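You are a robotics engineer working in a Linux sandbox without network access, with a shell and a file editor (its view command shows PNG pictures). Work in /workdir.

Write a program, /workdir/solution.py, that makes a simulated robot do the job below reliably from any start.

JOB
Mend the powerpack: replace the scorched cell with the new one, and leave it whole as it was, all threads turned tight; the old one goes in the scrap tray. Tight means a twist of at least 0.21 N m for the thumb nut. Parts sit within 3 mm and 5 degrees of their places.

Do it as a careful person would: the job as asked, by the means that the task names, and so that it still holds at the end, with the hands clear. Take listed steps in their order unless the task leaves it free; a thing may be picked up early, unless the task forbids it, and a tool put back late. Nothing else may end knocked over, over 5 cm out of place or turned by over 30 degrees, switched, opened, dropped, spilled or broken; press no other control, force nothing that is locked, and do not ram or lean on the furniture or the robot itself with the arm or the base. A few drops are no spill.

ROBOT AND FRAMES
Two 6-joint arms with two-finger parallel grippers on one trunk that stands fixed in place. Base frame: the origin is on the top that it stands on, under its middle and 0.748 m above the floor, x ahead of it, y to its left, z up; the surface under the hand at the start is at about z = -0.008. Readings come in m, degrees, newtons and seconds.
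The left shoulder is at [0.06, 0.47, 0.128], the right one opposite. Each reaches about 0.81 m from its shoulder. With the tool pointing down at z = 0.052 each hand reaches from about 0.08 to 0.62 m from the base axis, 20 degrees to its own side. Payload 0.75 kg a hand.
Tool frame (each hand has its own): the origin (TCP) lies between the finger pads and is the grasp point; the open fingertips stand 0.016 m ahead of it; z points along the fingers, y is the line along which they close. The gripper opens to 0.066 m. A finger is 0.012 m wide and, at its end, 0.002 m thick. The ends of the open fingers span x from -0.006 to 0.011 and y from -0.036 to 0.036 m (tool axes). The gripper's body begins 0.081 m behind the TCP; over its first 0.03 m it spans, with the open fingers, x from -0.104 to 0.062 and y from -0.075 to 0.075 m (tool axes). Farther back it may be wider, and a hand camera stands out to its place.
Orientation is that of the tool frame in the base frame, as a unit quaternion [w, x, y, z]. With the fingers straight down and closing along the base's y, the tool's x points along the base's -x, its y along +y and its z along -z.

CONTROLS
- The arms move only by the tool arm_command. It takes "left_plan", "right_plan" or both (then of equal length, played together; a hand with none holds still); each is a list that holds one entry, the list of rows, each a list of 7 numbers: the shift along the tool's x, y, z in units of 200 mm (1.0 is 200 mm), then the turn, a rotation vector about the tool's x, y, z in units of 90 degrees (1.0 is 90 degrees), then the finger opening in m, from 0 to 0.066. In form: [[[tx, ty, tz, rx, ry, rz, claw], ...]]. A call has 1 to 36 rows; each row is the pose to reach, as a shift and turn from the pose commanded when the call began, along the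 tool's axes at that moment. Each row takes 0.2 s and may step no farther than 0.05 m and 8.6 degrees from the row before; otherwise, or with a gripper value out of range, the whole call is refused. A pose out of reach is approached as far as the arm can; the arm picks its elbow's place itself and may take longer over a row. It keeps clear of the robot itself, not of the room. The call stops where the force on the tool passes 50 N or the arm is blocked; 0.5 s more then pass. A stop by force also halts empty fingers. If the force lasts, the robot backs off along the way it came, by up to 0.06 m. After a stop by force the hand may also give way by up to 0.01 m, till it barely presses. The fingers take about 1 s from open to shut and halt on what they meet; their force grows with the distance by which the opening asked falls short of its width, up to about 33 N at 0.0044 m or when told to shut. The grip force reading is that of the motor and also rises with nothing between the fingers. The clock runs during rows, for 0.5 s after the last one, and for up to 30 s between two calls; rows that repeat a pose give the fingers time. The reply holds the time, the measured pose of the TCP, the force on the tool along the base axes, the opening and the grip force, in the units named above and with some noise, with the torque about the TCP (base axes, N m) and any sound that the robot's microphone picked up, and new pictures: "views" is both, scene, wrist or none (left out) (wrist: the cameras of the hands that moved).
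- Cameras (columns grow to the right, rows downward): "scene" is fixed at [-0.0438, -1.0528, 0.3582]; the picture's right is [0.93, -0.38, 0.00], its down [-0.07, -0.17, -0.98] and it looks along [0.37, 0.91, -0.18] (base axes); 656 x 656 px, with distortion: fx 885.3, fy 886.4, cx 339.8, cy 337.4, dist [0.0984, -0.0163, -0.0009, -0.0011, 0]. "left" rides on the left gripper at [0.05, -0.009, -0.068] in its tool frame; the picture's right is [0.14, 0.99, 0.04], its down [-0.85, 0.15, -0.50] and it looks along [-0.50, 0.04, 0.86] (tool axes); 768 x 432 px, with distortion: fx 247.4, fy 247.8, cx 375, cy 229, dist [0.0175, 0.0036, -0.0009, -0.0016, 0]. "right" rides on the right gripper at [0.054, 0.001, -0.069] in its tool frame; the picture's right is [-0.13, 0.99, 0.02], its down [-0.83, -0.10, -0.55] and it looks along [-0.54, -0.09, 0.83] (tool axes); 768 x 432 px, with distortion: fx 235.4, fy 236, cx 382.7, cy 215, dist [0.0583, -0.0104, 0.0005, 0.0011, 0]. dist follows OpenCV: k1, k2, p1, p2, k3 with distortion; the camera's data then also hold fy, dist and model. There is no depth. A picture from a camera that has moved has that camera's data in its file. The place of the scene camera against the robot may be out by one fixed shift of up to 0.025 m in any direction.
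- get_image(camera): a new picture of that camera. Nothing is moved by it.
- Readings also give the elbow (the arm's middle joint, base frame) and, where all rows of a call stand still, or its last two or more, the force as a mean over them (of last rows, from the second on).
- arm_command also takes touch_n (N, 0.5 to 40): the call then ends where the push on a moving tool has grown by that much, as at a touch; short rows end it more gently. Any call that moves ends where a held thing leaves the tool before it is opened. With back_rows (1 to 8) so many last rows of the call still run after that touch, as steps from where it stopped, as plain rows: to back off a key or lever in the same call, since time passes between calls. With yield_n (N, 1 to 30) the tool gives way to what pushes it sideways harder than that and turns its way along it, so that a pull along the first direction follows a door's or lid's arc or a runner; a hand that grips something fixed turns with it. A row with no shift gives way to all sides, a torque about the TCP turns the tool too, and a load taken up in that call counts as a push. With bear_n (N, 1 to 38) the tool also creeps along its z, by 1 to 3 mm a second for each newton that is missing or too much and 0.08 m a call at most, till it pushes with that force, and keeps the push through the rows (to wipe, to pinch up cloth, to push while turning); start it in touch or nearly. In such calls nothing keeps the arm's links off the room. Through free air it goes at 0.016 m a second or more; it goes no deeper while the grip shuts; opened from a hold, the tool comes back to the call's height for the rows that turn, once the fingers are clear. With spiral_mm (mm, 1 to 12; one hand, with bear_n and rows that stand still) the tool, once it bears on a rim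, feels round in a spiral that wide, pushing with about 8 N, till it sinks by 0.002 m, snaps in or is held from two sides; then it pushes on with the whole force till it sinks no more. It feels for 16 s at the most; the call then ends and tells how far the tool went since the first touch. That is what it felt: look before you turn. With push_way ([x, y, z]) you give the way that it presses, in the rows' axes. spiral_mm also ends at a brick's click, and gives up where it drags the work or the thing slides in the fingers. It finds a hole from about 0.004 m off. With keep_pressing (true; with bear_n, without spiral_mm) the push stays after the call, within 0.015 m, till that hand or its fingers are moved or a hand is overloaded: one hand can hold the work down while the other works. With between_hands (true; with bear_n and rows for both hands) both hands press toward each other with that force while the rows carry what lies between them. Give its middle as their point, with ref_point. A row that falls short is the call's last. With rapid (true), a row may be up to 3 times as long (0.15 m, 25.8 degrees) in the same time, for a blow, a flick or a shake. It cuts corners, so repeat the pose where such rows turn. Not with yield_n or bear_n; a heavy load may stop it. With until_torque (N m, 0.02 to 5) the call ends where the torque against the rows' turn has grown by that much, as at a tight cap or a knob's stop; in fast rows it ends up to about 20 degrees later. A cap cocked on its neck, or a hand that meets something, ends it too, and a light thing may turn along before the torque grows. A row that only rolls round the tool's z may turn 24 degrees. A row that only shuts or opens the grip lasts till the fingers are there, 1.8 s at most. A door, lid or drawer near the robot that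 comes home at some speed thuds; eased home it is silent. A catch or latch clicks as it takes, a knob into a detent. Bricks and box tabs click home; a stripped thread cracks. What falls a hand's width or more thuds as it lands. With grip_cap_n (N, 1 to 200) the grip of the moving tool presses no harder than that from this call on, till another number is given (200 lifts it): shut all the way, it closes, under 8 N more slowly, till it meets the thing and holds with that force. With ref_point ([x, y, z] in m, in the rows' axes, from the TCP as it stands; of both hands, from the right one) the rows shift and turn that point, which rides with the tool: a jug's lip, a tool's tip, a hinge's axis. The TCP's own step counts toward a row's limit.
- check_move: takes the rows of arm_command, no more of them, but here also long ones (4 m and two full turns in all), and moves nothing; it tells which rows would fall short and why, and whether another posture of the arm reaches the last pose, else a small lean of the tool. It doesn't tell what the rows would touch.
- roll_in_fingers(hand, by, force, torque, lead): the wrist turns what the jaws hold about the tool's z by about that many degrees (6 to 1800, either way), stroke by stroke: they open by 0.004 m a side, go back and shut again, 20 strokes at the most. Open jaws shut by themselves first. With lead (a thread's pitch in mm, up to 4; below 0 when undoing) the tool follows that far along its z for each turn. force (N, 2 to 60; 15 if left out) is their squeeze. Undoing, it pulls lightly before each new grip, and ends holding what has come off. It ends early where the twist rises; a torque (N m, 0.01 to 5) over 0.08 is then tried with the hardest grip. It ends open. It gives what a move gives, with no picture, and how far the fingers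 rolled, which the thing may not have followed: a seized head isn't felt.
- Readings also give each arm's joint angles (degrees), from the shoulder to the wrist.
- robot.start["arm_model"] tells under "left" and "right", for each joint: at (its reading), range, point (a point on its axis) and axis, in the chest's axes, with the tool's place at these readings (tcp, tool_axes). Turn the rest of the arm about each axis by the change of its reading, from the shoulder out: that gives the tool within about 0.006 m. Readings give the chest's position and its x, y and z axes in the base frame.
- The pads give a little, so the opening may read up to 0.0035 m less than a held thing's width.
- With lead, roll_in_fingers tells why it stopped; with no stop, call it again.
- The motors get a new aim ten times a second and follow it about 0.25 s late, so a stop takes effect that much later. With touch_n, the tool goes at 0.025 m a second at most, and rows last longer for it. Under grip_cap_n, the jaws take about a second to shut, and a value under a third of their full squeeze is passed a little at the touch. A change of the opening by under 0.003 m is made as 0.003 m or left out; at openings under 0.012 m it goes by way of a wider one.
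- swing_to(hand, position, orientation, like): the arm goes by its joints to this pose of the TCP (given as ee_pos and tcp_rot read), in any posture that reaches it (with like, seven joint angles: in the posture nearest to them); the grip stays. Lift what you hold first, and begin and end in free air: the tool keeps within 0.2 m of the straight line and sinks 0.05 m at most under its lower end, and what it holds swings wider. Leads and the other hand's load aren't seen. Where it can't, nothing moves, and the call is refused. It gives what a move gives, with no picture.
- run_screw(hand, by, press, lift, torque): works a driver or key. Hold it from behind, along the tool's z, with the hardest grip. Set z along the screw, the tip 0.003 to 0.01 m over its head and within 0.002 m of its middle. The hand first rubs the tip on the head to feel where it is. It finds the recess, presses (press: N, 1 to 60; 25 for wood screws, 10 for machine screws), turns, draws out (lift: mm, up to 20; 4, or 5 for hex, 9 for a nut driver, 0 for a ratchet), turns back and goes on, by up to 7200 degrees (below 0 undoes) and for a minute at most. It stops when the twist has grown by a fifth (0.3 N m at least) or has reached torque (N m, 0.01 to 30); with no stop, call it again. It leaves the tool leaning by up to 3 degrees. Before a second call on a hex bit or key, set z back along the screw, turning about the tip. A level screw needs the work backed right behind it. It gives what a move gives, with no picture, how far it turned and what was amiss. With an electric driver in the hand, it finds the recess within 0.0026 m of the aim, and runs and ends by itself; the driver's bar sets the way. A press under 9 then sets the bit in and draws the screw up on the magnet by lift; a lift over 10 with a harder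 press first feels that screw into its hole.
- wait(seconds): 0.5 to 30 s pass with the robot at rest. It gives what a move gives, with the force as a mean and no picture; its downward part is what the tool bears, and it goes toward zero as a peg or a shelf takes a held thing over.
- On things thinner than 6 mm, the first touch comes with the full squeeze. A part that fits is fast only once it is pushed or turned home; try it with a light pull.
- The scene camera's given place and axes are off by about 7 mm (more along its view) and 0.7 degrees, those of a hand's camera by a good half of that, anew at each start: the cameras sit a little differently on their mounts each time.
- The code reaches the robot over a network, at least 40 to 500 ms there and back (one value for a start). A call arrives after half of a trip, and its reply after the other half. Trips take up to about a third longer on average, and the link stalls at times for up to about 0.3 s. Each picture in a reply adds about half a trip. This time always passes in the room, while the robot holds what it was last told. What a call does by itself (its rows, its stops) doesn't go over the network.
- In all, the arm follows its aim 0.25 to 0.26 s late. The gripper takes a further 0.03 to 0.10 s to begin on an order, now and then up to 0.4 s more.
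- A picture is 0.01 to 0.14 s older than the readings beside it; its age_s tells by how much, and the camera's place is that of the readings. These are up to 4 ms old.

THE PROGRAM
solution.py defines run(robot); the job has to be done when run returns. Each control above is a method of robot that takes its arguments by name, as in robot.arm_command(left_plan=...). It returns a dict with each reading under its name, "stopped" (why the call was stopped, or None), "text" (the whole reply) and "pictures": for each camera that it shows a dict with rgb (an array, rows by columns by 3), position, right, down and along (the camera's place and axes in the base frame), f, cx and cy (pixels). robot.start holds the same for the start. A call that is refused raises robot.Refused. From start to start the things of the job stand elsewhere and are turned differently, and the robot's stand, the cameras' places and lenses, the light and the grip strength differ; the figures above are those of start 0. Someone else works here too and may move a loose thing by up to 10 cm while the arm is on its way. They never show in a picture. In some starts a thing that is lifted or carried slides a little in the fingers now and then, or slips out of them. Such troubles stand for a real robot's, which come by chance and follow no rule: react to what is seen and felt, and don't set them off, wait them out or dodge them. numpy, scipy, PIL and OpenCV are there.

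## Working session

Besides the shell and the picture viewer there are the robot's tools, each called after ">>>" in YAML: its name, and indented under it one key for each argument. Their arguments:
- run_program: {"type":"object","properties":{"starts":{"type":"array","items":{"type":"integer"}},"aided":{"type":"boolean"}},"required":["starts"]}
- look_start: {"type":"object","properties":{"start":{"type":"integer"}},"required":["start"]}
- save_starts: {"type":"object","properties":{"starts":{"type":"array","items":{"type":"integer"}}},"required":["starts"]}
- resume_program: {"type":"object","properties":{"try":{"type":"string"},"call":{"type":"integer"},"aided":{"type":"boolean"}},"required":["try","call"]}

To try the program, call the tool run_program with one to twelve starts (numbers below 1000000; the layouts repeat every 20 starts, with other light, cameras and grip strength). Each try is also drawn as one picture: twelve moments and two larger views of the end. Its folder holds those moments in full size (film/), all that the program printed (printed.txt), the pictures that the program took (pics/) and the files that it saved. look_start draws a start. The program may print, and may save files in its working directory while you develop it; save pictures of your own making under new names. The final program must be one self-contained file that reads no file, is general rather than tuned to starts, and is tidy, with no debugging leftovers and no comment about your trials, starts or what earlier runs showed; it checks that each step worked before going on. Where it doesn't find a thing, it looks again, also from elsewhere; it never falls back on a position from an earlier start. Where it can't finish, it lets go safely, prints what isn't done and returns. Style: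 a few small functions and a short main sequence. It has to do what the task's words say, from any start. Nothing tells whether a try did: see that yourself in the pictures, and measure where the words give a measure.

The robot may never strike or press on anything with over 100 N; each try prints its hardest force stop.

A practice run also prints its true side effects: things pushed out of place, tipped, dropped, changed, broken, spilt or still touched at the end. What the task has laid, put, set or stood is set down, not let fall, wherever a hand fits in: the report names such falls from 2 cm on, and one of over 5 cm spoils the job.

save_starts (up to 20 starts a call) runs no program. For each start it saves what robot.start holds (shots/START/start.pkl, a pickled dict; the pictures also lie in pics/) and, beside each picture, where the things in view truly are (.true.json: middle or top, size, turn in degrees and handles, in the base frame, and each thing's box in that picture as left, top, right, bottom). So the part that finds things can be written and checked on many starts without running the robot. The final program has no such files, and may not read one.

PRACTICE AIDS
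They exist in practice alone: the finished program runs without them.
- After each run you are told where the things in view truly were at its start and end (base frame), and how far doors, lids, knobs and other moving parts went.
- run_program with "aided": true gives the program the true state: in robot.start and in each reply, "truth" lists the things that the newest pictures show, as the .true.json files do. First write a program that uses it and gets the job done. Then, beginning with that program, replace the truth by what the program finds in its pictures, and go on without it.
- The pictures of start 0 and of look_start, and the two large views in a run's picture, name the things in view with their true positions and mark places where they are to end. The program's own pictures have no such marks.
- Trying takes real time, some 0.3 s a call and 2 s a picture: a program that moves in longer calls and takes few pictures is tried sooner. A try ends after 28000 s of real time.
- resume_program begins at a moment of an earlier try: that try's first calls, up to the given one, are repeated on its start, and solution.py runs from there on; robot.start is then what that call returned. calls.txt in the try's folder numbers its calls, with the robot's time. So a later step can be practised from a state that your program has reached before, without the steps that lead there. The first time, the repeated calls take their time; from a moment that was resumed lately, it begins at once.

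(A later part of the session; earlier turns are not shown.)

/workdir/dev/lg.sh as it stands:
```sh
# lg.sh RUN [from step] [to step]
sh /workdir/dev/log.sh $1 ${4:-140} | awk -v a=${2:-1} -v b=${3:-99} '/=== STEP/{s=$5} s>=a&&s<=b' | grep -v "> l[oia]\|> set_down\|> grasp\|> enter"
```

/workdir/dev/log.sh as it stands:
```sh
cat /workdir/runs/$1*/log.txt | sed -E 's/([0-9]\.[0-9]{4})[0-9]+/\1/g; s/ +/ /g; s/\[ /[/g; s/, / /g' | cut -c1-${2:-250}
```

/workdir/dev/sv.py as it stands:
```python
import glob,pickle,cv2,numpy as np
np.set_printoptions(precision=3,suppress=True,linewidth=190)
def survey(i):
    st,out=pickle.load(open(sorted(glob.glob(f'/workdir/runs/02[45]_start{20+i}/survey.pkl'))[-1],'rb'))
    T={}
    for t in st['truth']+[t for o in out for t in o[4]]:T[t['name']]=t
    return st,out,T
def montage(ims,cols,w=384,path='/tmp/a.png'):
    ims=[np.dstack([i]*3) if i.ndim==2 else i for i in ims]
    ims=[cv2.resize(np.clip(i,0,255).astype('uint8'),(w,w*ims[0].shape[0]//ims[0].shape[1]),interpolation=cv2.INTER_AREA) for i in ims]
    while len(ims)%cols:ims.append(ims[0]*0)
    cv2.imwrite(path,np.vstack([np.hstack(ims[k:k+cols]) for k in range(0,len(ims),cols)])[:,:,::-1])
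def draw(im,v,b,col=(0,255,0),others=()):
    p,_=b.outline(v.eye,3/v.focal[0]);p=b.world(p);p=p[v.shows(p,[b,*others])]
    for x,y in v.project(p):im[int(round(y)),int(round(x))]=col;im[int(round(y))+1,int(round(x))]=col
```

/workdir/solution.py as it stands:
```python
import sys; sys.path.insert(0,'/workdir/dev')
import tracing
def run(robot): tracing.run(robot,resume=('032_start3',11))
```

```bash
cd /workdir; for r in 022 023; do echo == $r; cat runs/${r}_start0/solution.py | head -60; cut -c1-200 runs/${r}_start0/log.txt | tail -50; done
```

```text
== 022
import sys; sys.path.insert(0,'/workdir/dev')
from mend import *
from rec import *
SEAT=dict(bar=75,pad=83,board=93,hood=10,handle=109)
TIP=dict(bar=0,pad=0,board=-1,hood=76,handle=15,nut=2,cell=46)
HOLE=dict(bar=0,pad=0,board=0,hood=96,handle=0,nut=0,cell=0)
WIDE=dict(bar=36,pad=36,board=40,hood=56,handle=24,nut=27,cell=18)
def run(robot):
    R=Rec(robot);log=R.log
    st,err,mount,pack=pickle.load(open('/workdir/runs/008_start0/state.pkl','rb'))
    a=Arm(R,'left',st);a.errors=err;a.mount=mount;a.note(R.wait(seconds=.5));a.claw=0;a.anchor(a.q)
    views=[];table=pack.T[2,3];U=np.repeat([MM,DEG],3)
    def look():
        v=a.look();views.append((R.npic,v.picture,v.T,a.hand,a.gap,R.last['truth']));pickle.dump(views,open('views.pkl','wb'));return v
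    def tr(*n): return [(t['name'][-5:],t['centre'],t['yaw'],t['tilt']) for t in R.last['truth'] if any(k in t['name'] for k in n)]
    def go(G,z=.2):
        up=lambda T:flat(z=max(0,z-T[2,3]))@T
        a.follow(a.line(a.hand,up(a.hand))+[a.solve(up(G))]+a.line(up(G),G))
    def vant(c,yaw,d):
        G=down((0,0,0),yaw);G[:3,3]=c-G[:3,:3]@(np.array([.05,0,-.07])+d*np.array([-.4,0,.92]));return G
    def facing(T):b=a.bearing(T[:3,3]);return b+wrap(yaw_of(T)-b,np.pi)
    def poise(claw):
        mid=a.aim.copy();mid[1]=(a.q+.55*a.droop(a.q))[1];a.play([mid]*3,[a.claw,claw,claw])
    on=[];base=Body('base',flat(.3555,.1225,table,-80*DEG),pack.size)
    def seebase():
        go(vant(base.world((0,0,.11)),facing(base.T),.2));v=look()
        p=Body('p',base.T,base.size,SHAPES['base']+[x for n in on for x in moved(SHAPES[n],flat(z=SEAT[n]*MM))])
        s=v.best_fit(p,around(p.T,4*MM));base.T=p.T
        s2=v.fit(base,[p],slack=np.r_[1,1,.05,.02,.02,.5]*U,reaches=(3,2));log('base',round(s,2),round(s2,2),twist(base.T)/U,twist(inv(p.T)@base.T)/U,tr('base',*on[-1:]))
        base.T=level(base.T@flat(z=.12))@flat(z=-.12)
    def take(b,yaw=None):
        k=b.kind;yaw=facing(b.T) if yaw is None else yaw
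        go(vant(b.world((0,0,TIP[k]*MM+.01)),yaw,.2 if k in SEAT else .14));v=look();s=v.best_fit(b,around(b.T,3*MM) if k in SEAT else [b.T],reaches=(9,5,3,2) if k in SEAT else (4,3,2));log(k,round(s,2),twist(b.T)/U)
        b.T=level(b.T@flat(z=HOLE[k]*MM))@flat(z=-HOLE[k]*MM)
        G=down(b.world((0,0,(TIP[k]+15.5)*MM)),facing(b.T) if k in SEAT else yaw)
        if k!='nut':G=G@flat(-.002)
        a.claw=min(OPEN,(WIDE[k]+14)*MM);a.follow([a.hover(G,.035)]);a.settle(G);a.dip(G,beyond=.3*DEG);poise(0)
        b.held=inv(a.hand)@b.T;v=look();s=v.fit(b,slack=np.r_[1,3,1,1,1,2]*U,reaches=(9,5,3,2))
        log(' grip',a.gap,gap_between(G,a.hand)/U,'fit',round(s,2),twist(inv(a.hand@b.held)@b.T)/U);b.held=inv(a.hand)@b.T
    def fit_on(b,home,entry,z):
        k=b.kind
        if k in SEAT and (home@inv(b.held))[:2,0]@(home[:2,3]-a.shoulder[:2])>0:home=home@flat(yaw=np.pi)
        H=home@inv(b.held);G=flat(z=entry)@H;pt=carry(b.held,(0,0,HOLE[k]*MM))
        go(flat(z=z)@G,G[2,3]+z)
        if z>.03:a.slide(flat(z=.02)@G)
        a.follow([a.hover(G,.012)]);v=look();b.T=a.hand@b.held;s=v.fit(b,slack=np.r_[1,3,1,1,1,2]*U);log(' held',round(s,2),twist(inv(a.hand@b.held)@b.T)/U,tr(k,'base'))
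        n=R.n;ok=a.settle(G,pt);log(' settled',ok,R.n-n,gap_between(G@pose(pt),a.hand@pose(pt))/U)
        a.dip(G,pt,beyond=1.2*DEG);log(' dipped',gap_between(G@pose(pt),a.hand@pose(pt))/U);look()
        for i in range(3):
            if a.hand[2,3]<G[2,3]-.004:break
            J=a.forward(a.q)[1][[0,1,5],3:]
            a.play([a.aim+np.r_[0,0,0,np.linalg.solve(J,min(1,t/10,(35-t)/10)*np.array([.005*np.cos(t*1.),.005*np.sin(t*1.),2.5*DEG*np.sin(t*.62)]))] for t in range(36)])
            log(' wiggled',gap_between(G@pose(pt),a.hand@pose(pt))/U)
        else:raise Trouble('miss')
        a.slide(flat(z=-.002)@H,pace=.008);log(' home',gap_between(H,a.hand)/U)
        poise(min(OPEN,(WIDE[k]+10)*MM));a.slide(flat(z=.05)@H);a.claw=OPEN
    G=a.hand;err=lambda:gap_between(G,a.hand)/U;r6=np.eye(6)[5]*a.inward
    def step(d):
        a.play([a.aim+r6*d*DEG]*3);look();log(round((a.aim-a.q)[5]/DEG,2),a.reply['left_wrist_torque'][2],round(a.q[5]/DEG,2),a.gap,err()[:3],[t[1:] for t in tr('nut','base')[:2]]);return abs((a.aim-a.q)[5])/DEG
    a.play([a.poised()+r6*x*DEG for x in range(0,151,15)])
[5 p1] -0.25 0.08 -96.72 0.0258 [ 0.08 -0.25 -0.08] [([0.356, 0.124, 0.057], -80.0, 0), ([0.341, 0.21, 0.118], -26.0, 0)]
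[7 p2] -0.51 0.04 -103.46 0.0258 [ 0.05 -0.09 -0.13] [([0.356, 0.124, 0.057], -80.0, 0), ([0.341, 0.21, 0.118], -32.0, 0)]
[9 p3] -0.49 0.07 -110.48 0.0258 [ 0.15 -0.11 -0.1 ] [([0.356, 0.124, 0.057], -80.0, 0), ([0.342, 0.21, 0.118], -39.0, 0)]
[11 p4] -0.49 0.06 -117.48 0.0258 [ 0.14 -0.   -0.13] [([0.356, 0.124, 0.057], -80.0, 0), ([0.342, 0.21, 0.118], -46.0, 0)]
[13 p5] -0.53 0.06 -124.44 0.0258 [ 0.26  0.09 -0.11] [([0.356, 0.124, 0.057], -80.0, 0), ([0.342, 0.21, 0.118], -53.0, 0)]
[15 p6] -0.29 0.06 -131.68 0.0258 [ 0.27  0.12 -0.13] [([0.356, 0.124, 0.057], -80.0, 0), ([0.342, 0.21, 0.118], -60.0, 0)]
[17 p7] -0.53 0.07 -138.44 0.0258 [ 0.26  0.19 -0.12] [([0.356, 0.124, 0.057], -80.0, 0), ([0.342, 0.21, 0.118], -67.0, 0)]
[19 p8] -0.47 0.07 -145.5 0.0258 [ 0.26  0.23 -0.15] [([0.356, 0.124, 0.057], -80.0, 0), ([0.342, 0.21, 0.118], -74.0, 0)]
[21 p9] -0.54 0.06 -152.43 0.0258 [ 0.37  0.29 -0.12] [([0.357, 0.124, 0.057], -80.0, 0), ([0.342, 0.21, 0.118], -81.0, 0)]
[23 p10] -0.66 0.06 -159.31 0.0258 [ 0.35  0.32 -0.15] [([0.357, 0.123, 0.057], -80.0, 0), ([0.342, 0.21, 0.118], -88.0, 0)]
[25 p11] -0.51 0.03 -166.46 0.0258 [ 0.36  0.38 -0.13] [([0.357, 0.123, 0.057], -80.0, 0), ([0.342, 0.21, 0.118], -95.0, 0)]
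[27 p12] -0.66 0.05 -173.31 0.0258 [ 0.44  0.42 -0.16] [([0.357, 0.123, 0.057], -80.0, 0), ([0.342, 0.21, 0.118], -102.0, 0)]
[28 p12] arm_command  left hand out of reach, approached as far as the arm can: row 1 (row 1: joint 6 at its end (1 is at the shoulder); short by 0.001 m and 5.0 degrees)
[29 p13] -5.98 0.04 -174.99 0.0258 [ 0.46  0.51 -0.15] [([0.357, 0.123, 0.057], -80.0, 0), ([0.342, 0.21, 0.118], -104.0, 0)]
[30 p13] arm_command  left hand out of reach, approached as far as the arm can: row 3 (row 3: joint 6 at its end (1 is at the shoulder); short by 0.003 m and 1.0 degrees)
[31 p14] -7.84 0.1 -175.13 0.0258 [-0.12  0.39 -0.11] [([0.356, 0.123, 0.057], -80.0, 0), ([0.341, 0.21, 0.118], -104.0, 0)]
[33 p15] -9.88 0.0 -175.09 0.0258 [-0.3   0.13 -0.05] [([0.356, 0.123, 0.057], -81.0, 1), ([0.341, 0.21, 0.118], -105.0, 1)]
[35 p16] -11.77 0.05 -175.2 0.0258 [-1.26  0.03  0.07] [([0.356, 0.123, 0.057], -81.0, 1), ([0.34, 0.21, 0.118], -106.0, 2)]
[37 p17] -13.83 0.07 -175.14 0.026 [-3.08 -0.61  0.34] [([0.355, 0.123, 0.058], -81.0, 2), ([0.339, 0.209, 0.118], -107.0, 2)]
[38 p17] arm_command  left hand out of reach, approached as far as the arm can: row 3 (row 3: joint 6 at its end (1 is at the shoulder); short by 0.003 m and 1.0 degrees)
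[39 p18] -15.56 0.03 -175.41 0.026 [-3.54 -1.02  0.4 ] [([0.355, 0.122, 0.058], -81.0, 2), ([0.338, 0.209, 0.119], -108.0, 2)]
[40 p18] arm_command  left hand out of reach, approached as far as the arm can: row 6 (row 6: joint 6 at its end (1 is at the shoulder); short by 0.011 m and 2.0 degrees)
[40 p18] press [ -2.74  -1.     0.5   -0.99  -4.07 121.32] [-0.4, 15.9, 39.3]
[42 p19] -17.59 0.08 -175.38 0.026 [-1.63 -0.83  0.01] [([0.356, 0.122, 0.057], -81.0, 2), ([0.34, 0.209, 0.118], -108.0, 2)]
[44 p20] -19.59 0.15 -175.38 0.0262 [-0.6  -0.8  -0.63] [([0.356, 0.122, 0.057], -81.0, 1), ([0.341, 0.209, 0.118], -108.0, 1)]
[46 p21] -21.61 0.08 -175.36 0.0262 [-0.55 -0.86 -0.92] [([0.356, 0.122, 0.057], -81.0, 1), ([0.341, 0.209, 0.118], -109.0, 1)]
[48 p22] -23.84 0.13 -175.13 0.0264 [-0.59 -0.98 -1.18] [([0.356, 0.122, 0.057], -81.0, 1), ([0.341, 0.209, 0.118], -109.0, 1)]
[49 p22] arm_command  left hand out of reach, approached as far as the arm can: row 3 (row 3: joint 6 at its end (1 is at the shoulder); short by 0.003 m and 1.0 degrees)
[50 p23] -25.86 0.08 -175.11 0.0266 [-1.03 -1.17 -1.38] [([0.356, 0.122, 0.057], -81.0, 1), ([0.341, 0.209, 0.118], -110.0, 1)]
[51 p23] arm_command STOP stopped in row 3 (left hand): the force on the tool passed its limit at 50 N (the readings are from after the stop); the commanded pose is now the measured one
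[52 p24] 0.0 0.04 -175.05 0.0266 [-1.15 -1.85 -1.74] [([0.356, 0.122, 0.057], -81.0, 1), ([0.341, 0.209, 0.118], -111.0, 1)]
[54 p25] -1.95 0.05 -175.1 0.0266 [-1.29 -1.82 -1.77] [([0.356, 0.122, 0.057], -81.0, 1), ([0.341, 0.209, 0.118], -111.0, 1)]
[56 p26] -3.98 0.0 -175.07 0.0266 [-2.02 -2.49 -1.55] [([0.356, 0.122, 0.057], -81.0, 2), ([0.34, 0.208, 0.118], -112.0, 2)]
[58 p27] -5.98 0.01 -175.06 0.0266 [-2.37 -2.78 -1.52] [([0.355, 0.122, 0.058], -81.0, 2), ([0.34, 0.208, 0.118], -113.0, 2)]
[59 p27] arm_command  left hand out of reach, approached as far as the arm can: row 3 (row 3: joint 6 at its end (1 is at the shoulder); short by 0.003 m and 1.0 degrees)
[60 p28] -7.96 0.0 -175.08 0.0267 [-3.34 -2.77 -1.27] [([0.355, 0.121, 0.058], -81.0, 2), ([0.339, 0.208, 0.119], -114.0, 2)]
[62 p29] -9.7 -0.03 -175.35 0.0268 [-4.55 -3.22 -1.3 ] [([0.354, 0.121, 0.058], -81.0, 3), ([0.338, 0.208, 0.119], -115.0, 3)]
[64 p30] -11.84 0.05 -175.2 0.0268 [-6.27 -3.67 -0.85] [([0.354, 0.121, 0.058], -81.0, 4), ([0.336, 0.207, 0.119], -116.0, 4)]
== 023
import sys; sys.path.insert(0,'/workdir/dev')
from mend import *
from rec import *
SEAT=dict(bar=75,pad=83,board=93,hood=10,handle=109)
TIP=dict(bar=0,pad=0,board=-1,hood=76,handle=15,nut=2,cell=46)
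HOLE=dict(bar=0,pad=0,board=0,hood=96,handle=0,nut=0,cell=0)
WIDE=dict(bar=36,pad=36,board=40,hood=56,handle=24,nut=27,cell=18)
def run(robot):
    R=Rec(robot);log=R.log
    st,err,mount,pack=pickle.load(open('/workdir/runs/008_start0/state.pkl','rb'))
    a=Arm(R,'left',st);a.errors=err;a.mount=mount;a.note(R.wait(seconds=.5));a.claw=0;a.anchor(a.q)
    views=[];table=pack.T[2,3];U=np.repeat([MM,DEG],3)
    def look():
        v=a.look();views.append((R.npic,v.picture,v.T,a.hand,a.gap,R.last['truth']));pickle.dump(views,open('views.pkl','wb'));return v
    def tr(*n): return [(t['name'][-5:],t['centre'],t['yaw'],t['tilt']) for t in R.last['truth'] if any(k in t['name'] for k in n)]
    def go(G,z=.2):
        up=lambda T:flat(z=max(0,z-T[2,3]))@T
        a.follow(a.line(a.hand,up(a.hand))+[a.solve(up(G))]+a.line(up(G),G))
    def vant(c,yaw,d):
        G=down((0,0,0),yaw);G[:3,3]=c-G[:3,:3]@(np.array([.05,0,-.07])+d*np.array([-.4,0,.92]));return G
    def facing(T):b=a.bearing(T[:3,3]);return b+wrap(yaw_of(T)-b,np.pi)
    def poise(claw):
        mid=a.aim.copy();mid[1]=(a.q+.55*a.droop(a.q))[1];a.play([mid]*3,[a.claw,claw,claw])
    on=[];base=Body('base',flat(.3555,.1225,table,-80*DEG),pack.size)
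    def seebase():
        go(vant(base.world((0,0,.11)),facing(base.T),.2));v=look()
        p=Body('p',base.T,base.size,SHAPES['base']+[x for n in on for x in moved(SHAPES[n],flat(z=SEAT[n]*MM))])
        s=v.best_fit(p,around(p.T,4*MM));base.T=p.T
        s2=v.fit(base,[p],slack=np.r_[1,1,.05,.02,.02,.5]*U,reaches=(3,2));log('base',round(s,2),round(s2,2),twist(base.T)/U,twist(inv(p.T)@base.T)/U,tr('base',*on[-1:]))
        base.T=level(base.T@flat(z=.12))@flat(z=-.12)
    def take(b,yaw=None):
        k=b.kind;yaw=facing(b.T) if yaw is None else yaw
        go(vant(b.world((0,0,TIP[k]*MM+.01)),yaw,.2 if k in SEAT else .14));v=look();s=v.best_fit(b,around(b.T,3*MM) if k in SEAT else [b.T],reaches=(9,5,3,2) if k in SEAT else (4,3,2));log(k,round(s,2),twist(b.T)/U)
        b.T=level(b.T@flat(z=HOLE[k]*MM))@flat(z=-HOLE[k]*MM)
        G=down(b.world((0,0,(TIP[k]+15.5)*MM)),facing(b.T) if k in SEAT else yaw)
        if k!='nut':G=G@flat(-.002)
        a.claw=min(OPEN,(WIDE[k]+14)*MM);a.follow([a.hover(G,.035)]);a.settle(G);a.dip(G,beyond=.3*DEG);poise(0)
        b.held=inv(a.hand)@b.T;v=look();s=v.fit(b,slack=np.r_[1,3,1,1,1,2]*U,reaches=(9,5,3,2))
        log(' grip',a.gap,gap_between(G,a.hand)/U,'fit',round(s,2),twist(inv(a.hand@b.held)@b.T)/U);b.held=inv(a.hand)@b.T
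    def fit_on(b,home,entry,z):
        k=b.kind
        if k in SEAT and (home@inv(b.held))[:2,0]@(home[:2,3]-a.shoulder[:2])>0:home=home@flat(yaw=np.pi)
        H=home@inv(b.held);G=flat(z=entry)@H;pt=carry(b.held,(0,0,HOLE[k]*MM))
        go(flat(z=z)@G,G[2,3]+z)
        if z>.03:a.slide(flat(z=.02)@G)
        a.follow([a.hover(G,.012)]);v=look();b.T=a.hand@b.held;s=v.fit(b,slack=np.r_[1,3,1,1,1,2]*U);log(' held',round(s,2),twist(inv(a.hand@b.held)@b.T)/U,tr(k,'base'))
        n=R.n;ok=a.settle(G,pt);log(' settled',ok,R.n-n,gap_between(G@pose(pt),a.hand@pose(pt))/U)
        a.dip(G,pt,beyond=1.2*DEG);log(' dipped',gap_between(G@pose(pt),a.hand@pose(pt))/U);look()
        for i in range(3):
            if a.hand[2,3]<G[2,3]-.004:break
            J=a.forward(a.q)[1][[0,1,5],3:]
            a.play([a.aim+np.r_[0,0,0,np.linalg.solve(J,min(1,t/10,(35-t)/10)*np.array([.005*np.cos(t*1.),.005*np.sin(t*1.),2.5*DEG*np.sin(t*.62)]))] for t in range(36)])
            log(' wiggled',gap_between(G@pose(pt),a.hand@pose(pt))/U)
        else:raise Trouble('miss')
        a.slide(flat(z=-.002)@H,pace=.008);log(' home',gap_between(H,a.hand)/U)
        poise(min(OPEN,(WIDE[k]+10)*MM));a.slide(flat(z=.05)@H);a.claw=OPEN
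    G=a.hand;err=lambda:gap_between(G,a.hand)/U;r6=np.eye(6)[5]*a.inward
    def step(d):
        a.play([a.aim+r6*d*DEG]*3);look();log(round((a.aim-a.q)[5]/DEG,2),a.reply['left_wrist_torque'][2],round(a.q[5]/DEG,2),a.gap,err()[:3],[t[1:] for t in tr('nut','base')[:2]]);return abs((a.aim-a.q)[5])/DEG
    a.play([a.poised()]*3+[a.poised()-r6*x*DEG for x in np.linspace(0,315,15)],[0,0]+[.036]*16);a.set_claw(0)
[6 p1] -0.51 0.07 138.95 0.0258 [ 0.25  0.2  -0.35] [([0.356, 0.124, 0.057], -80.0, 0), ([0.342, 0.21, 0.117], -105.0, 0)]
[8 p2] -0.42 0.08 128.86 0.0258 [ 0.46  0.19 -0.45] [([0.356, 0.124, 0.057], -80.0, 0), ([0.342, 0.21, 0.117], -115.0, 0)]
[10 p3] -0.53 0.03 118.96 0.0258 [ 0.12  0.11 -0.41] [([0.356, 0.124, 0.057], -80.0, 0), ([0.341, 0.21, 0.117], -125.0, 0)]
[12 p4] -0.48 0.02 108.92 0.0258 [ 0.07 -0.03 -0.31] [([0.356, 0.124, 0.057], -80.0, 0), ([0.341, 0.21, 0.117], -135.0, 0)]
[14 p5] -0.45 0.05 98.89 0.0258 [-0.02 -0.04 -0.31] [([0.356, 0.124, 0.057], -80.0, 0), ([0.341, 0.21, 0.117], -145.0, 0)]
[16 p6] -0.41 0.06 88.85 0.0258 [-0.06 -0.13 -0.42] [([0.356, 0.124, 0.057], -80.0, 0), ([0.341, 0.21, 0.117], -155.0, 0)]
[18 p7] -0.26 0.03 78.7 0.0258 [-0.03 -0.22 -0.4 ] [([0.356, 0.124, 0.057], -80.0, 0), ([0.341, 0.21, 0.117], -165.0, 0)]
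[20 p8] -0.34 0.06 68.78 0.0258 [-0.05 -0.33 -0.4 ] [([0.356, 0.124, 0.057], -80.0, 0), ([0.341, 0.21, 0.117], -175.0, 0)]
[22 p9] -0.18 0.04 58.62 0.0258 [-0.11 -0.63 -0.53] [([0.356, 0.124, 0.057], -80.0, 0), ([0.341, 0.21, 0.117], 175.0, 0)]
[24 p10] -0.4 0.06 48.84 0.0258 [-0.19 -0.63 -0.53] [([0.356, 0.123, 0.057], -80.0, 0), ([0.341, 0.21, 0.117], 165.0, 0)]
[26 p11] -0.52 0.06 38.96 0.0258 [-0.12 -0.74 -0.56] [([0.356, 0.123, 0.057], -80.0, 0), ([0.341, 0.21, 0.117], 155.0, 0)]
[28 p12] -0.68 0.13 29.12 0.0258 [-0.23 -0.7  -0.6 ] [([0.356, 0.124, 0.057], -80.0, 0), ([0.341, 0.21, 0.117], 145.0, 0)]
[30 p13] -1.11 0.25 19.55 0.0258 [-0.09 -0.71 -0.56] [([0.356, 0.124, 0.057], -80.0, 0), ([0.341, 0.21, 0.117], 136.0, 0)]
[32 p14] -1.39 0.28 9.83 0.0258 [ 0.34 -0.43 -0.52] [([0.356, 0.124, 0.057], -80.0, 0), ([0.342, 0.211, 0.117], 126.0, 0)]
[34 p15] -2.0 0.44 0.43 0.0258 [ 1.04  0.33 -0.73] [([0.357, 0.124, 0.057], -81.0, 0), ([0.342, 0.211, 0.117], 117.0, 0)]
[36 p16] -1.84 0.54 -1.72 0.0258 [ 1.24  0.51 -0.96] [([0.357, 0.125, 0.057], -81.0, 0), ([0.343, 0.211, 0.117], 115.0, 0)]
[38 p17] -2.39 0.55 -3.17 0.0258 [ 1.4   0.47 -0.92] [([0.357, 0.125, 0.057], -81.0, 0), ([0.343, 0.211, 0.117], 113.0, 0)]
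[40 p18] -2.46 0.6 -5.1 0.0258 [ 1.37  0.48 -0.94] [([0.357, 0.125, 0.057], -81.0, 0), ([0.343, 0.211, 0.117], 112.0, 0)]
[42 p19] -2.65 0.61 -6.91 0.0258 [ 1.39  0.46 -0.92] [([0.357, 0.125, 0.057], -81.0, 0), ([0.343, 0.211, 0.117], 110.0, 0)]
[44 p20] -2.28 0.58 -9.28 0.0258 [ 1.2   0.64 -0.9 ] [([0.356, 0.125, 0.056], -81.0, 0), ([0.343, 0.212, 0.117], 107.0, 0)]
[45 p20] arm_command STOP stopped in row 6 (left hand): the force on the tool passed its limit at 50 N (the readings are from after the stop); the commanded pose is now the measured one
[45 p20] press [  1.21   0.72  -1.11   0.08  -0.53 156.57] [-0.7, -0.4, -0.1]
[47 p21] -1.78 0.4 -10.4 0.0258 [ 1.23  0.68 -1.07] [([0.356, 0.125, 0.056], -81.0, 0), ([0.343, 0.212, 0.117], 107.0, 0)]
[49 p22] -2.54 0.64 -11.64 0.0258 [ 1.32  0.71 -1.08] [([0.356, 0.125, 0.056], -81.0, 0), ([0.343, 0.212, 0.117], 105.0, 0)]
[51 p23] -2.82 0.71 -13.36 0.0258 [ 1.36  0.72 -1.06] [([0.356, 0.125, 0.056], -81.0, 0), ([0.343, 0.212, 0.117], 104.0, 0)]
[53 p24] -2.72 0.68 -15.46 0.0258 [ 1.46  0.72 -1.05] [([0.356, 0.125, 0.056], -81.0, 0), ([0.343, 0.212, 0.117], 102.0, 0)]
[55 p25] -2.79 0.73 -17.39 0.0258 [ 1.43  0.73 -1.08] [([0.356, 0.125, 0.056], -81.0, 0), ([0.343, 0.212, 0.117], 100.0, 0)]
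[57 p26] -3.04 0.76 -19.14 0.0258 [ 1.43  0.79 -1.06] [([0.356, 0.125, 0.056], -81.0, 0), ([0.343, 0.212, 0.117], 98.0, 0)]
[59 p27] -3.28 0.75 -20.9 0.0258 [ 1.45  0.79 -1.05] [([0.356, 0.125, 0.056], -81.0, 0), ([0.343, 0.212, 0.117], 96.0, 0)]
[61 p28] -3.31 0.79 -22.87 0.0258 [ 1.49  0.78 -1.05] [([0.356, 0.125, 0.056], -81.0, 0), ([0.343, 0.212, 0.117], 94.0, 0)]
[63 p29] -3.11 0.84 -25.07 0.0258 [ 1.49  0.82 -1.07] [([0.356, 0.125, 0.056], -81.0, 0), ([0.343, 0.212, 0.117], 92.0, 0)]
[65 p30] -3.79 0.89 -26.39 0.0258 [ 1.55  0.79 -1.07] [([0.356, 0.125, 0.056], -81.0, 0), ([0.343, 0.212, 0.117], 91.0, 0)]
[67 p31] -3.48 0.9 -28.7 0.0258 [ 1.56  0.78 -1.05] [([0.356, 0.125, 0.056], -81.0, 0), ([0.343, 0.212, 0.117], 89.0, 0)]
[69 p32] -3.78 0.92 -30.4 0.0258 [ 1.57  0.77 -1.05] [([0.356, 0.125, 0.056], -81.0, 0), ([0.343, 0.212, 0.117], 87.0, 0)]
```

```bash
cd /workdir; grep -h "match nut\|calibrate" runs/03[0-5]*/log.txt | sed -E 's/ +/ /g' | cut -c1-170 | grep -v "^.*calibrate" | head -40; grep -h "calibrate" runs/032*/log.txt | sed -E 's/ +/ /g' | cut -c1-250; cat dev/rm.py
```

```text
[84 p35] match nut 0.76 c1.00 d [-1.1 0.5 1.9 0.1 -0.2 9.4] err[-3.6 -1. 4.6] tilt0
[115 p36] match nut 0.65 c1.00 d [ 1.1 0.1 -1.3 -0.1 -0.6 -2.6] err[-4.6 -1.3 3.9] tilt1
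[118 p37] match nut 0.55 c1.00 d [ 0.9 0.2 -1. 0.3 -1.4 -0.7] err[ 0.1 -0.1 4.7] tilt8
[126 p39] match nut 0.82 c1.00 d [ 0. -1.8 4.5 0.1 -0.3 0.7] err[-3.1 -1.9 4. ] tilt0
[155 p40] match nut 0.58 c1.00 d [-0.6 0.3 -3.8 0.3 -1.4 0. ] err[-3.4 -0.5 2.3] tilt1
[157 p41] match nut 0.60 c1.00 d [ 0. 0.1 -2.5 -0.1 1. -0.2] err[-0.8 -1.1 3.1] tilt4
[70 p32] match nut 0.66 c1.00 d [ 0.7 -0. 2.6 0. -0.2 13.9] err[-12.8 -4.2 1. ] tilt0
[100 p33] match nut 0.62 c1.00 d [ 2.2 -0.1 -1.8 -0.3 -1.1 -0.5] err[-13.1 -3.2 0.3] tilt1
[103 p34] match nut 0.58 c1.00 d [ 0.6 0.1 -0.7 -0.2 -0.9 -0.3] err[-4.2 -5. 1.8] tilt6
[111 p36] match nut 0.69 c1.00 d [ 0.2 0.1 1.2 -0. -0.2 17.2] err[-10.7 -4.5 0.6] tilt0
[138 p37] match nut 0.56 c1.00 d [ 1.8 0. -0.8 -0.1 -2. 0.3] err[-10.9 -3.4 0.2] tilt1
[140 p38] match nut 0.57 c1.00 d [ 0.4 0.1 -0.4 -0.1 -0.7 -0.2] err[-4.6 -3.3 2.4] tilt8
[620 p147] match nut 0.79 c1.00 d [-1.3 0.1 1.2 -0.1 -0.1 -1.7] err[-7.1 -3.8 0.9] tilt0
[622 p148] match nut 0.85 c1.00 d [ 0.3 -0.1 0.6 0. -0.4 1. ] err[-6.9 -4.1 1.5] tilt0
[634 p149] match nut 0.56 c1.00 d [ 1.1 -1. -1.3 -0.1 -1.4 -0.4] err[-5.5 -4.6 3.4] tilt9
[637 p150] match nut 0.69 c1.00 d [-0.2 -0. 0.1 0. 0.2 0.4] err[-10.3 -4.9 0.1] tilt2
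[642 p151] match nut 0.77 c1.00 d [ 0.3 0. 0.1 0. -1.5 -0.3] err[-10.3 -4.1 1.1] tilt1
[688 p153] match nut 0.82 c1.00 d [ 0.5 -0.7 4.9 -0.1 -0.3 4.4] err[-10.7 -5.9 1.4] tilt0
[741 p156] match nut 0.81 c1.00 d [-0.4 -1.2 1.3 -0. -0.3 4.8] err[-10.5 -5.7 0.9] tilt0
[773 p159] match nut 0.80 c1.00 d [-0.3 -1. 1.9 -0. -0.3 -8.7] err[-9.7 -4.6 1.7] tilt0
[807 p162] match nut 0.84 c1.00 d [-1.1 -0.5 1.4 0. -0.3 5.6] err[-9.6 -5.2 2.1] tilt0
[46 p20] calibrate [-0. 0.1 0.2 2.1 1.9 4.2] [ 0. 0. 0.8 -0.6 -0.2 0. ] [ 0.1 0. -0. ] s1.043 [282.8 131.7 -10.1 0. 0. 76.5] err[-11.2 -5.3 -0.1] tilt0 [1.041]
[46 p20] calibrate [-0. 0.4 -0.1 2.2 1.9 4.2] [-0. 0. 0.9 -0.5 -0.2 0. ] [ 0.1 0. -0. ] s1.047 [283.2 130.2 -11.5 0. 0. 76.5] err[-10.8 -6.8 -1.5] tilt0 [1.041]
[64 p29] calibrate [0. 0.3 0.2 2.1 2. 4.2] [ 0. -0. 0.8 -0.3 -0. 0.2] [ 0.2 -0.1 -0. ] s1.041 [282.2 132.3 -10.3 0. 0. 76.4] err[-11.8 -4.7 -0.3] tilt0 [1.041]
[64 p29] calibrate [ 0.5 -0.7 0.4 0.5 -2.5 0.6] [-11.4 -9.6 0.1 0.5 0.1 -0. ] [-0.2 0. 0. ] s1.041 [282.2 132.3 -10.3 0. 0. 76.4] err[-11.8 -4.7 -0.3] tilt0 [1.041]
[64 p29] calibrate [-0.1 -0.1 -0.1 0.5 -2.7 0.5] [-20.9 -11.2 0.1 0.3 0. -0. ] [-0. -0. 0.] s1.041 [282.2 132.3 -10.3 0. 0. 76.4] err[-11.8 -4.7 -0.3] tilt0 [1.041]
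"""offline re-match harness"""
import sys,os
from sv import *
import mend
from mend import *
np.set_printoptions(precision=1)
NAMES={'pack':'base','old cell':'scorch'}
def load(run,n):
    d=glob.glob(f'/workdir/runs/{run}*')[0];f=open(f'{d}/ov/{n}.pkl','rb');D=pickle.load(f);ms=[]
    while 1:
        try:ms.append(pickle.load(f))
        except EOFError:break
    D['run']=run;return D,ms
def mkview(D,tab=1):
    v=View(dict(D['pic'],rgb=cv2.imdecode(D['png'],1)),D['T']);v.q,v.gap,v.truth,v.hand=D['q'],D['gap'],D['truth'],D['hand']
    v.blinds=[Body('fingers',D['hand'],pieces=fingers(D['gap'])[0])]
    if tab:
        key=D['run'],D['side']
        if D.get('table') is None and key not in TAB:
            r={'030':'028','033':'032'}.get(D['run'],D['run']);TAB[key]=table_colour([mkview(d,0) for d,_ in[load(r,n) for n in range(1,19)] if d['side']==D['side']])
        v.table=TAB[key] if D.get('table') is None else D['table']
    return v
TAB={}
def fresh(b):
    if b.kind=='pack':b.stack(b.parts)
    else:b.shape(SHAPES[b.kind])
def matches(run,kinds):
    d=glob.glob(f'/workdir/runs/{run}*')[0]
    for n in sorted(int(os.path.basename(p)[:-4]) for p in glob.glob(d+'/ov/*.pkl')):
        D,ms=load(run,n)
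        for m in ms:
            if m[0].kind in kinds:yield n,mkview(D),m
def tru(v,b):
    ts=[t for t in v.truth if NAMES.get(b.kind,b.kind) in t['name']]
    return min(ts,key=lambda t:norm(t['centre'][:2]-b.T[:2,3])) if ts else None
def err(v,b):
    t=tru(v,b)
    return np.full(3,np.nan) if t is None else (carry(b.T,(0,0,HEIGHT[b.kind]*b.size/2e3))-t['centre'])*1e3
HEIGHT={'pack':129.5,'cell':65,'old cell':65,'nut':16.5,'bar':8,'pad':10,'board':13,'hood':99,'handle':34,'tray':29}
def state(run,k):
    S=pickle.load(open(glob.glob(f'/workdir/runs/{run}*')[0]+f'/state{k}.pkl','rb'));B=S[2]
    for b in B.things+B.pack.parts:fresh(b)
    for a in B.arms:a.limits[4,0]=8*DEG
    B.fixtures=[Body("mast",pose(B.right.errors[6:9]/2))]+[Body("arm's foot",flat(*(arm.shoulder+arm.errors[6:9])[:2])) for arm in B.arms]
    return S
def recarve(run):
    n,p,B=state(run,1);B.carve([mkview(load(run,k)[0]) for k in range(1,p+1)]);return B.clutter.astype('float32')
def cmap(B,extra=()):
    H=(B.clutter<0).sum(2)
    im=cv2.applyColorMap(np.clip(H*16,0,255).astype('uint8'),cv2.COLORMAP_JET)[:,:,::-1]
    im=cv2.resize(im,None,fx=6,fy=6,interpolation=cv2.INTER_NEAREST).copy()
    def px(p):return int((p[1]-AXES[1][0])/VOXEL*6+3),int((p[0]-AXES[0][0])/VOXEL*6+3)
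    for t in B.things+list(extra):
        c=t.world(t.filling((2,2,1),0))[[0,1,3,2]];cv2.polylines(im,[np.array([px(x) for x in c])],True,(255,255,255) if t in B.things else (255,0,255),1)
    return im[::-1,::-1]
```

```bash
cd /workdir; sh dev/lg.sh 032 2 4 150; sh dev/lg.sh 035 15 15 150
```

```text
[66 p30] === STEP 2 take_off nut t175 cpu41
[66 p30] spot [360. 515. -10.3 0. 0. 0. ]
[68 p31] match pack 0.75 c0.66 d [0. -0.6 -0.1 -0.2 -0.1 0. ] err[-12.2 -4.6 -0.3] tilt0
[70 p32] match nut 0.66 c1.00 d [0.7 -0. 2.6 0. -0.2 13.9] err[-12.8 -4.2 1. ] tilt0
[76 p32] settle [-0.1 -0.2 -0. -0.2 -0.2 -0.2]
[78 p32] dip [0.2 -0.2 -1.5 -0.1 -0.2 -0.4] lag-0.24
[79 p32] set_claw gap 0.0269
[80 p32] stroke [260. 43.2 132.8 96.4] gap 0.0269 lag[-0.1 -1.9 -0.5 0. 0.2 0.3]
[82 p32] stroke [259.9 43.8 133.8 96.6] gap 0.0269 lag[-0.1 -2.1 -0.3 0.1 -0.2 0.1]
[84 p32] stroke [260.1 43.5 134.4 96.6] gap 0.0269 lag[-0. -2. -0.3 0. -0.1 0.2]
[86 p32] stroke [260.2 43.2 135.5 96.4] gap 0.0269 lag[0. -2.1 -0.1 -0. -0.3 0.4]
[88 p32] stroke [259.8 42.6 136.4 96.7] gap 0.0269 lag[-0.1 -1.9 -0.3 0.1 0.1 -0. ]
[90 p32] stroke [258.7 42.9 137.1 96.5] gap 0.0269 lag[-0.2 -1.9 -0.5 0. 0.2 0.1]
[92 p32] stroke [258.7 43.4 138.1 96.3] gap 0.0269 lag[-0.1 -1.5 -0.5 -0.1 -0.1 0.4]
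[94 p32] stroke [258.7 43.4 138.3 96.5] gap 0.0269 lag[-0.1 -1.3 -0.5 -0.2 0. 0.2]
[96 p32] stroke [258.4 42.6 138.9 96.6] gap 0.0269 lag[-0.2 -1.1 -0.5 -0. 0.1 0. ]
[98 p32] stroke [258.9 43. 139.2 96.4] gap 0.0269 lag[-0.2 -0.5 -0.4 0. -0.1 0.3]
[99 p32] slide [0.2 0.5 -0.5 0.2 0.1 0. ] lag-2.23
[100 p33] match nut 0.62 c1.00 d [2.2 -0.1 -1.8 -0.3 -1.1 -0.5] err[-13.1 -3.2 0.3] tilt1
[103 p34] match nut 0.58 c1.00 d [0.6 0.1 -0.7 -0.2 -0.9 -0.3] err[-4.2 -5. 1.8] tilt6
[105 p34] dip [-0.2 0.3 -0.5 0.1 0.3 -0.3] lag0.88
[106 p34] === STEP 3 take_off nut t315 cpu43
[106 p34] spot [300. 515. -10.3 0. 0. 0. ]
[109 p35] match pack 0.73 c0.59 d [0.1 -1.7 -0.1 -0.2 -0. -0.5] err[-12.3 -4.2 -0.4] tilt0
[111 p36] match nut 0.69 c1.00 d [0.2 0.1 1.2 -0. -0.2 17.2] err[-10.7 -4.5 0.6] tilt0
[114 p36] settle [-0.2 -0.4 -0. -0. -0.3 -0.1]
[116 p36] dip [0.2 0.3 -0.8 0. -0.1 -0.1] lag0.03
[117 p36] set_claw gap 0.0269
[118 p36] stroke [303.1 221.5 132.3 115.9] gap 0.0269 lag[-0.1 -1.3 -0.5 0.2 -0. 0.1]
[120 p36] stroke [303.2 221.1 133.3 115.5] gap 0.0269 lag[-0.1 -1.4 -0.4 0. 0.1 0.5]
[122 p36] stroke [303.1 221.3 134. 116. ] gap 0.0269 lag[-0.1 -1.4 -0.4 0. 0. 0.1]
[124 p36] stroke [303.4 221.3 134.6 115.7] gap 0.0269 lag[-0. -1.4 -0.5 -0.1 0.1 0.5]
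[126 p36] stroke [303.3 221.1 135.3 116. ] gap 0.0269 lag[-0.1 -1.5 -0.4 0.1 0.1 0. ]
[128 p36] stroke [303.2 221.3 136. 116. ] gap 0.0269 lag[-0.1 -1.5 -0.4 0.1 0. 0. ]
[130 p36] stroke [303.4 221.6 136.5 115.7] gap 0.0269 lag[-0.1 -1.5 -0.4 0.2 -0. 0.2]
[132 p36] stroke [303.4 221.7 136.9 116. ] gap 0.0269 lag[0. -1.5 -0.4 -0. -0.1 0.1]
[134 p36] stroke [303.2 221.7 137.5 115.7] gap 0.0269 lag[0.1 -1.5 -0.4 -0.1 -0.1 0.5]
[136 p36] stroke [303.3 221.5 137.7 116. ] gap 0.0269 lag[-0.1 -1.4 -0.4 0. 0. 0.1]
[137 p36] slide [-0.3 0.5 1.5 -0.1 -0. 0. ] lag-1.58
[138 p37] match nut 0.56 c1.00 d [1.8 0. -0.8 -0.1 -2. 0.3] err[-10.9 -3.4 0.2] tilt1
[140 p38] match nut 0.57 c1.00 d [0.4 0.1 -0.4 -0.1 -0.7 -0.2] err[-4.6 -3.3 2.4] tilt8
[142 p38] dip [-0.5 -0.9 -0.8 -0.3 0.6 0.1] lag0.89
[143 p38] === STEP 4 take_off handle t453 cpu46
[143 p38] spot [360. 455. -10.3 0. 0. 0. ]
[145 p39] match pack 0.84 c0.88 d [0.5 -0.7 -0.1 -0.2 -0.1 0.1] err[-12.5 -5.6 -0.4] tilt0
[147 p40] match handle 0.76 c0.90 d [-0.3 -0.3 -0. -0.1 -0.5 -0. ] err[-12.2 -5.2 0. ] tilt0
[150 p40] settle [0. 0.3 -0. -0.1 -0.1 -0.1]
[152 p40] dip [-0. 0.3 -0.9 -0.1 0.1 0.1] lag-0.28
[153 p40] set_claw gap 0.0238
[154 p40] slide [-0.3 0.6 0.3 0.1 0. -0.2] lag-2.04
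[155 p41] match handle 0.62 c0.87 d [-1.8 -1.1 2.7 0.2 1.3 0.2] err[-12. -2.3 2.5] tilt0
[157 p42] match handle 0.53 c0.87 d [0.4 -0. -3.6 0.3 0.1 0.1] err[-6.8 -6.4 19.3] tilt9
[159 p42] dip [-1.2 -0.2 2.9 -0. -0.1 0. ] lag1.60
[574 p136] === STEP 15 put_on handle t1570 cpu16
[576 p137] match pack 0.89 c1.00 d [0.3 0. 0.1 -0.1 -0. 0.1] err[-12.6 -4.7 -0.2] tilt0
[578 p138] match handle 0.71 c0.89 d [1.4 0.7 -0.7 -0.1 -0.1 -0.1] err[-7.8 -5.5 -1. ] tilt0
[580 p139] match handle 0.78 c0.83 d [0.4 0.2 0.3 0.1 0.1 -0.1] err[-7.4 -5.2 -0.8] tilt0
[585 p139] settle [-0.1 -0.1 0. -0.6 0.1 0.1]
[588 p139] dip [-0.7 0.7 -1.3 -0.3 0.3 0. ] lag-0.18
[589 p139] set_claw gap 0.0238
[591 p140] match handle 0.65 c0.87 d [3.3 2.1 -0.2 -0.6 0.7 -0. ] err[-1.6 -5.9 14.3] tilt8
[593 p141] match handle 0.65 c0.87 d [0.9 -0. -0.2 -0.1 0.1 -0. ] err[-12.5 -10.7 -0.2] tilt0
 [-0.1 0. 0. ]] t1616
[595 p141] settle [0.1 0.6 -0. -0. 0. -0.1]
[596 p141] dip [0.3 0.7 -1. 0.1 0. -0.2] lag0.92
[597 p141] wiggle [282.1 135.2 153.4 -105. ]
[598 p142] match handle 0.63 c0.87 d [0.4 -0.4 1.3 -0.6 0.4 0.4] err[-12.8 -11.4 -1.7] tilt1
[600 p142] settle [0.4 -0.2 -0. -0.1 -0.2 0.1]
[601 p142] dip [-0. 0.1 -1.3 0.1 0. -0. ] lag0.83
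[602 p142] wiggle [281.4 135.7 152.7 -105.4]
[603 p143] match handle 0.63 c0.90 d [-3. 0.3 1. 0.5 -0.1 -0.4] err[-12.5 -8.3 -1.4] tilt0
[605 p143] settle [-0.2 -0.4 -0. -0.6 0.3 0. ]
[606 p143] dip [-0.6 0.3 -1.2 0. 0.7 -0.2] lag0.60
[607 p143] wiggle [280.3 133.5 152.2 -105. ]
[608 p144] match handle 0.64 c0.87 d [-0.3 0.1 0.4 0.1 0.4 -0.2] err[-12.8 -7.4 -1.5] tilt0
[610 p144] settle [-0.2 0.3 -0. -0.3 -0.4 -0.1]
[611 p144] dip [-0.2 0.7 -1.1 0.1 -0.2 -0.1] lag0.78
[612 p144] wiggle [278.7 131. 146.2 -104.2]
[613 p145] match handle 0.63 c0.87 d [2.5 0. 0.4 0. 0.1 -0.1] err[-12.9 -10.3 -1. ] tilt0
[614 p145] slide [-1.3 -4.1 0.9 -0.9 0.2 -0. ] lag-1.25
[615 p145] dip [-1.6 -4.6 -1.3 0.1 0.7 -0.3] lag1.08
```

```bash
cd /workdir/dev; cat big.py ov.py; python big.py 035:141:200 035:150:110 032:41:200 032:37:110
```

```text
# big.py RUN:n[:half] ... : enlarged crops round the last matched body with its outline
from rm import *
def big(v,b,half=60,k=5,others=(),extra=()):
    c=v.project(b.world(b.filling().mean(0))).round().astype(int);x0,y0=c-half
    im=cv2.warpAffine(v.picture['rgb'],np.array([[k,0,-k*x0],[0,k,-k*y0]],float),(2*half*k,2*half*k),flags=cv2.INTER_CUBIC)
    im=(255*(im/255.)**.7).astype('uint8')
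    for b,col in zip([b,*extra],[(0,255,0),(255,0,255),(255,255,0)]):
        p,_=b.outline(v.eye,3/v.focal[0]);p=b.world(p);p=p[v.shows(p,[b,*others])]
        for x,y in v.project(p):cv2.circle(im,(int((x-x0)*k),int((y-y0)*k)),1,col,-1)
    return im
if __name__=='__main__':
    ims=[]
    for a in sys.argv[1:]:
        r,n,h=(a.split(':')+['55'])[:3];D,ms=load(r,n);ims.append(big(mkview(D),ms[0][0],int(h),max(1,round(260/int(h))),extra=[m[0] for m in ms[1:]]))
    montage(ims,min(3,len(ims)),480)
import sys,glob,pickle,os
from sv import *
d=glob.glob(f'/workdir/runs/{sys.argv[1]}*')[0];ims=[];A=sys.argv[2:];crop='c' in A;raw='r' in A
for n in [a for a in A if a.isdigit()]:
    im=cv2.imread(f'{d}/ov/{n}.jpg') if os.path.exists(f'{d}/ov/{n}.jpg') and not raw else cv2.imdecode(pickle.load(open(f'{d}/ov/{n}.pkl','rb'))['png'],1)[:,:,::-1]
    im=im[:,:,::-1].copy()
    if crop:im=cv2.resize(im[110:326,231:519],(576,432),interpolation=cv2.INTER_CUBIC)
    cv2.putText(im,n,(5,25),0,.8,(255,255,0),2);ims.append(im)
montage(ims,min(len(ims),3 if len(ims)!=4 else 2),(576 if len(ims)<5 else 480) if crop else 768 if len(ims)<3 else 600)
```

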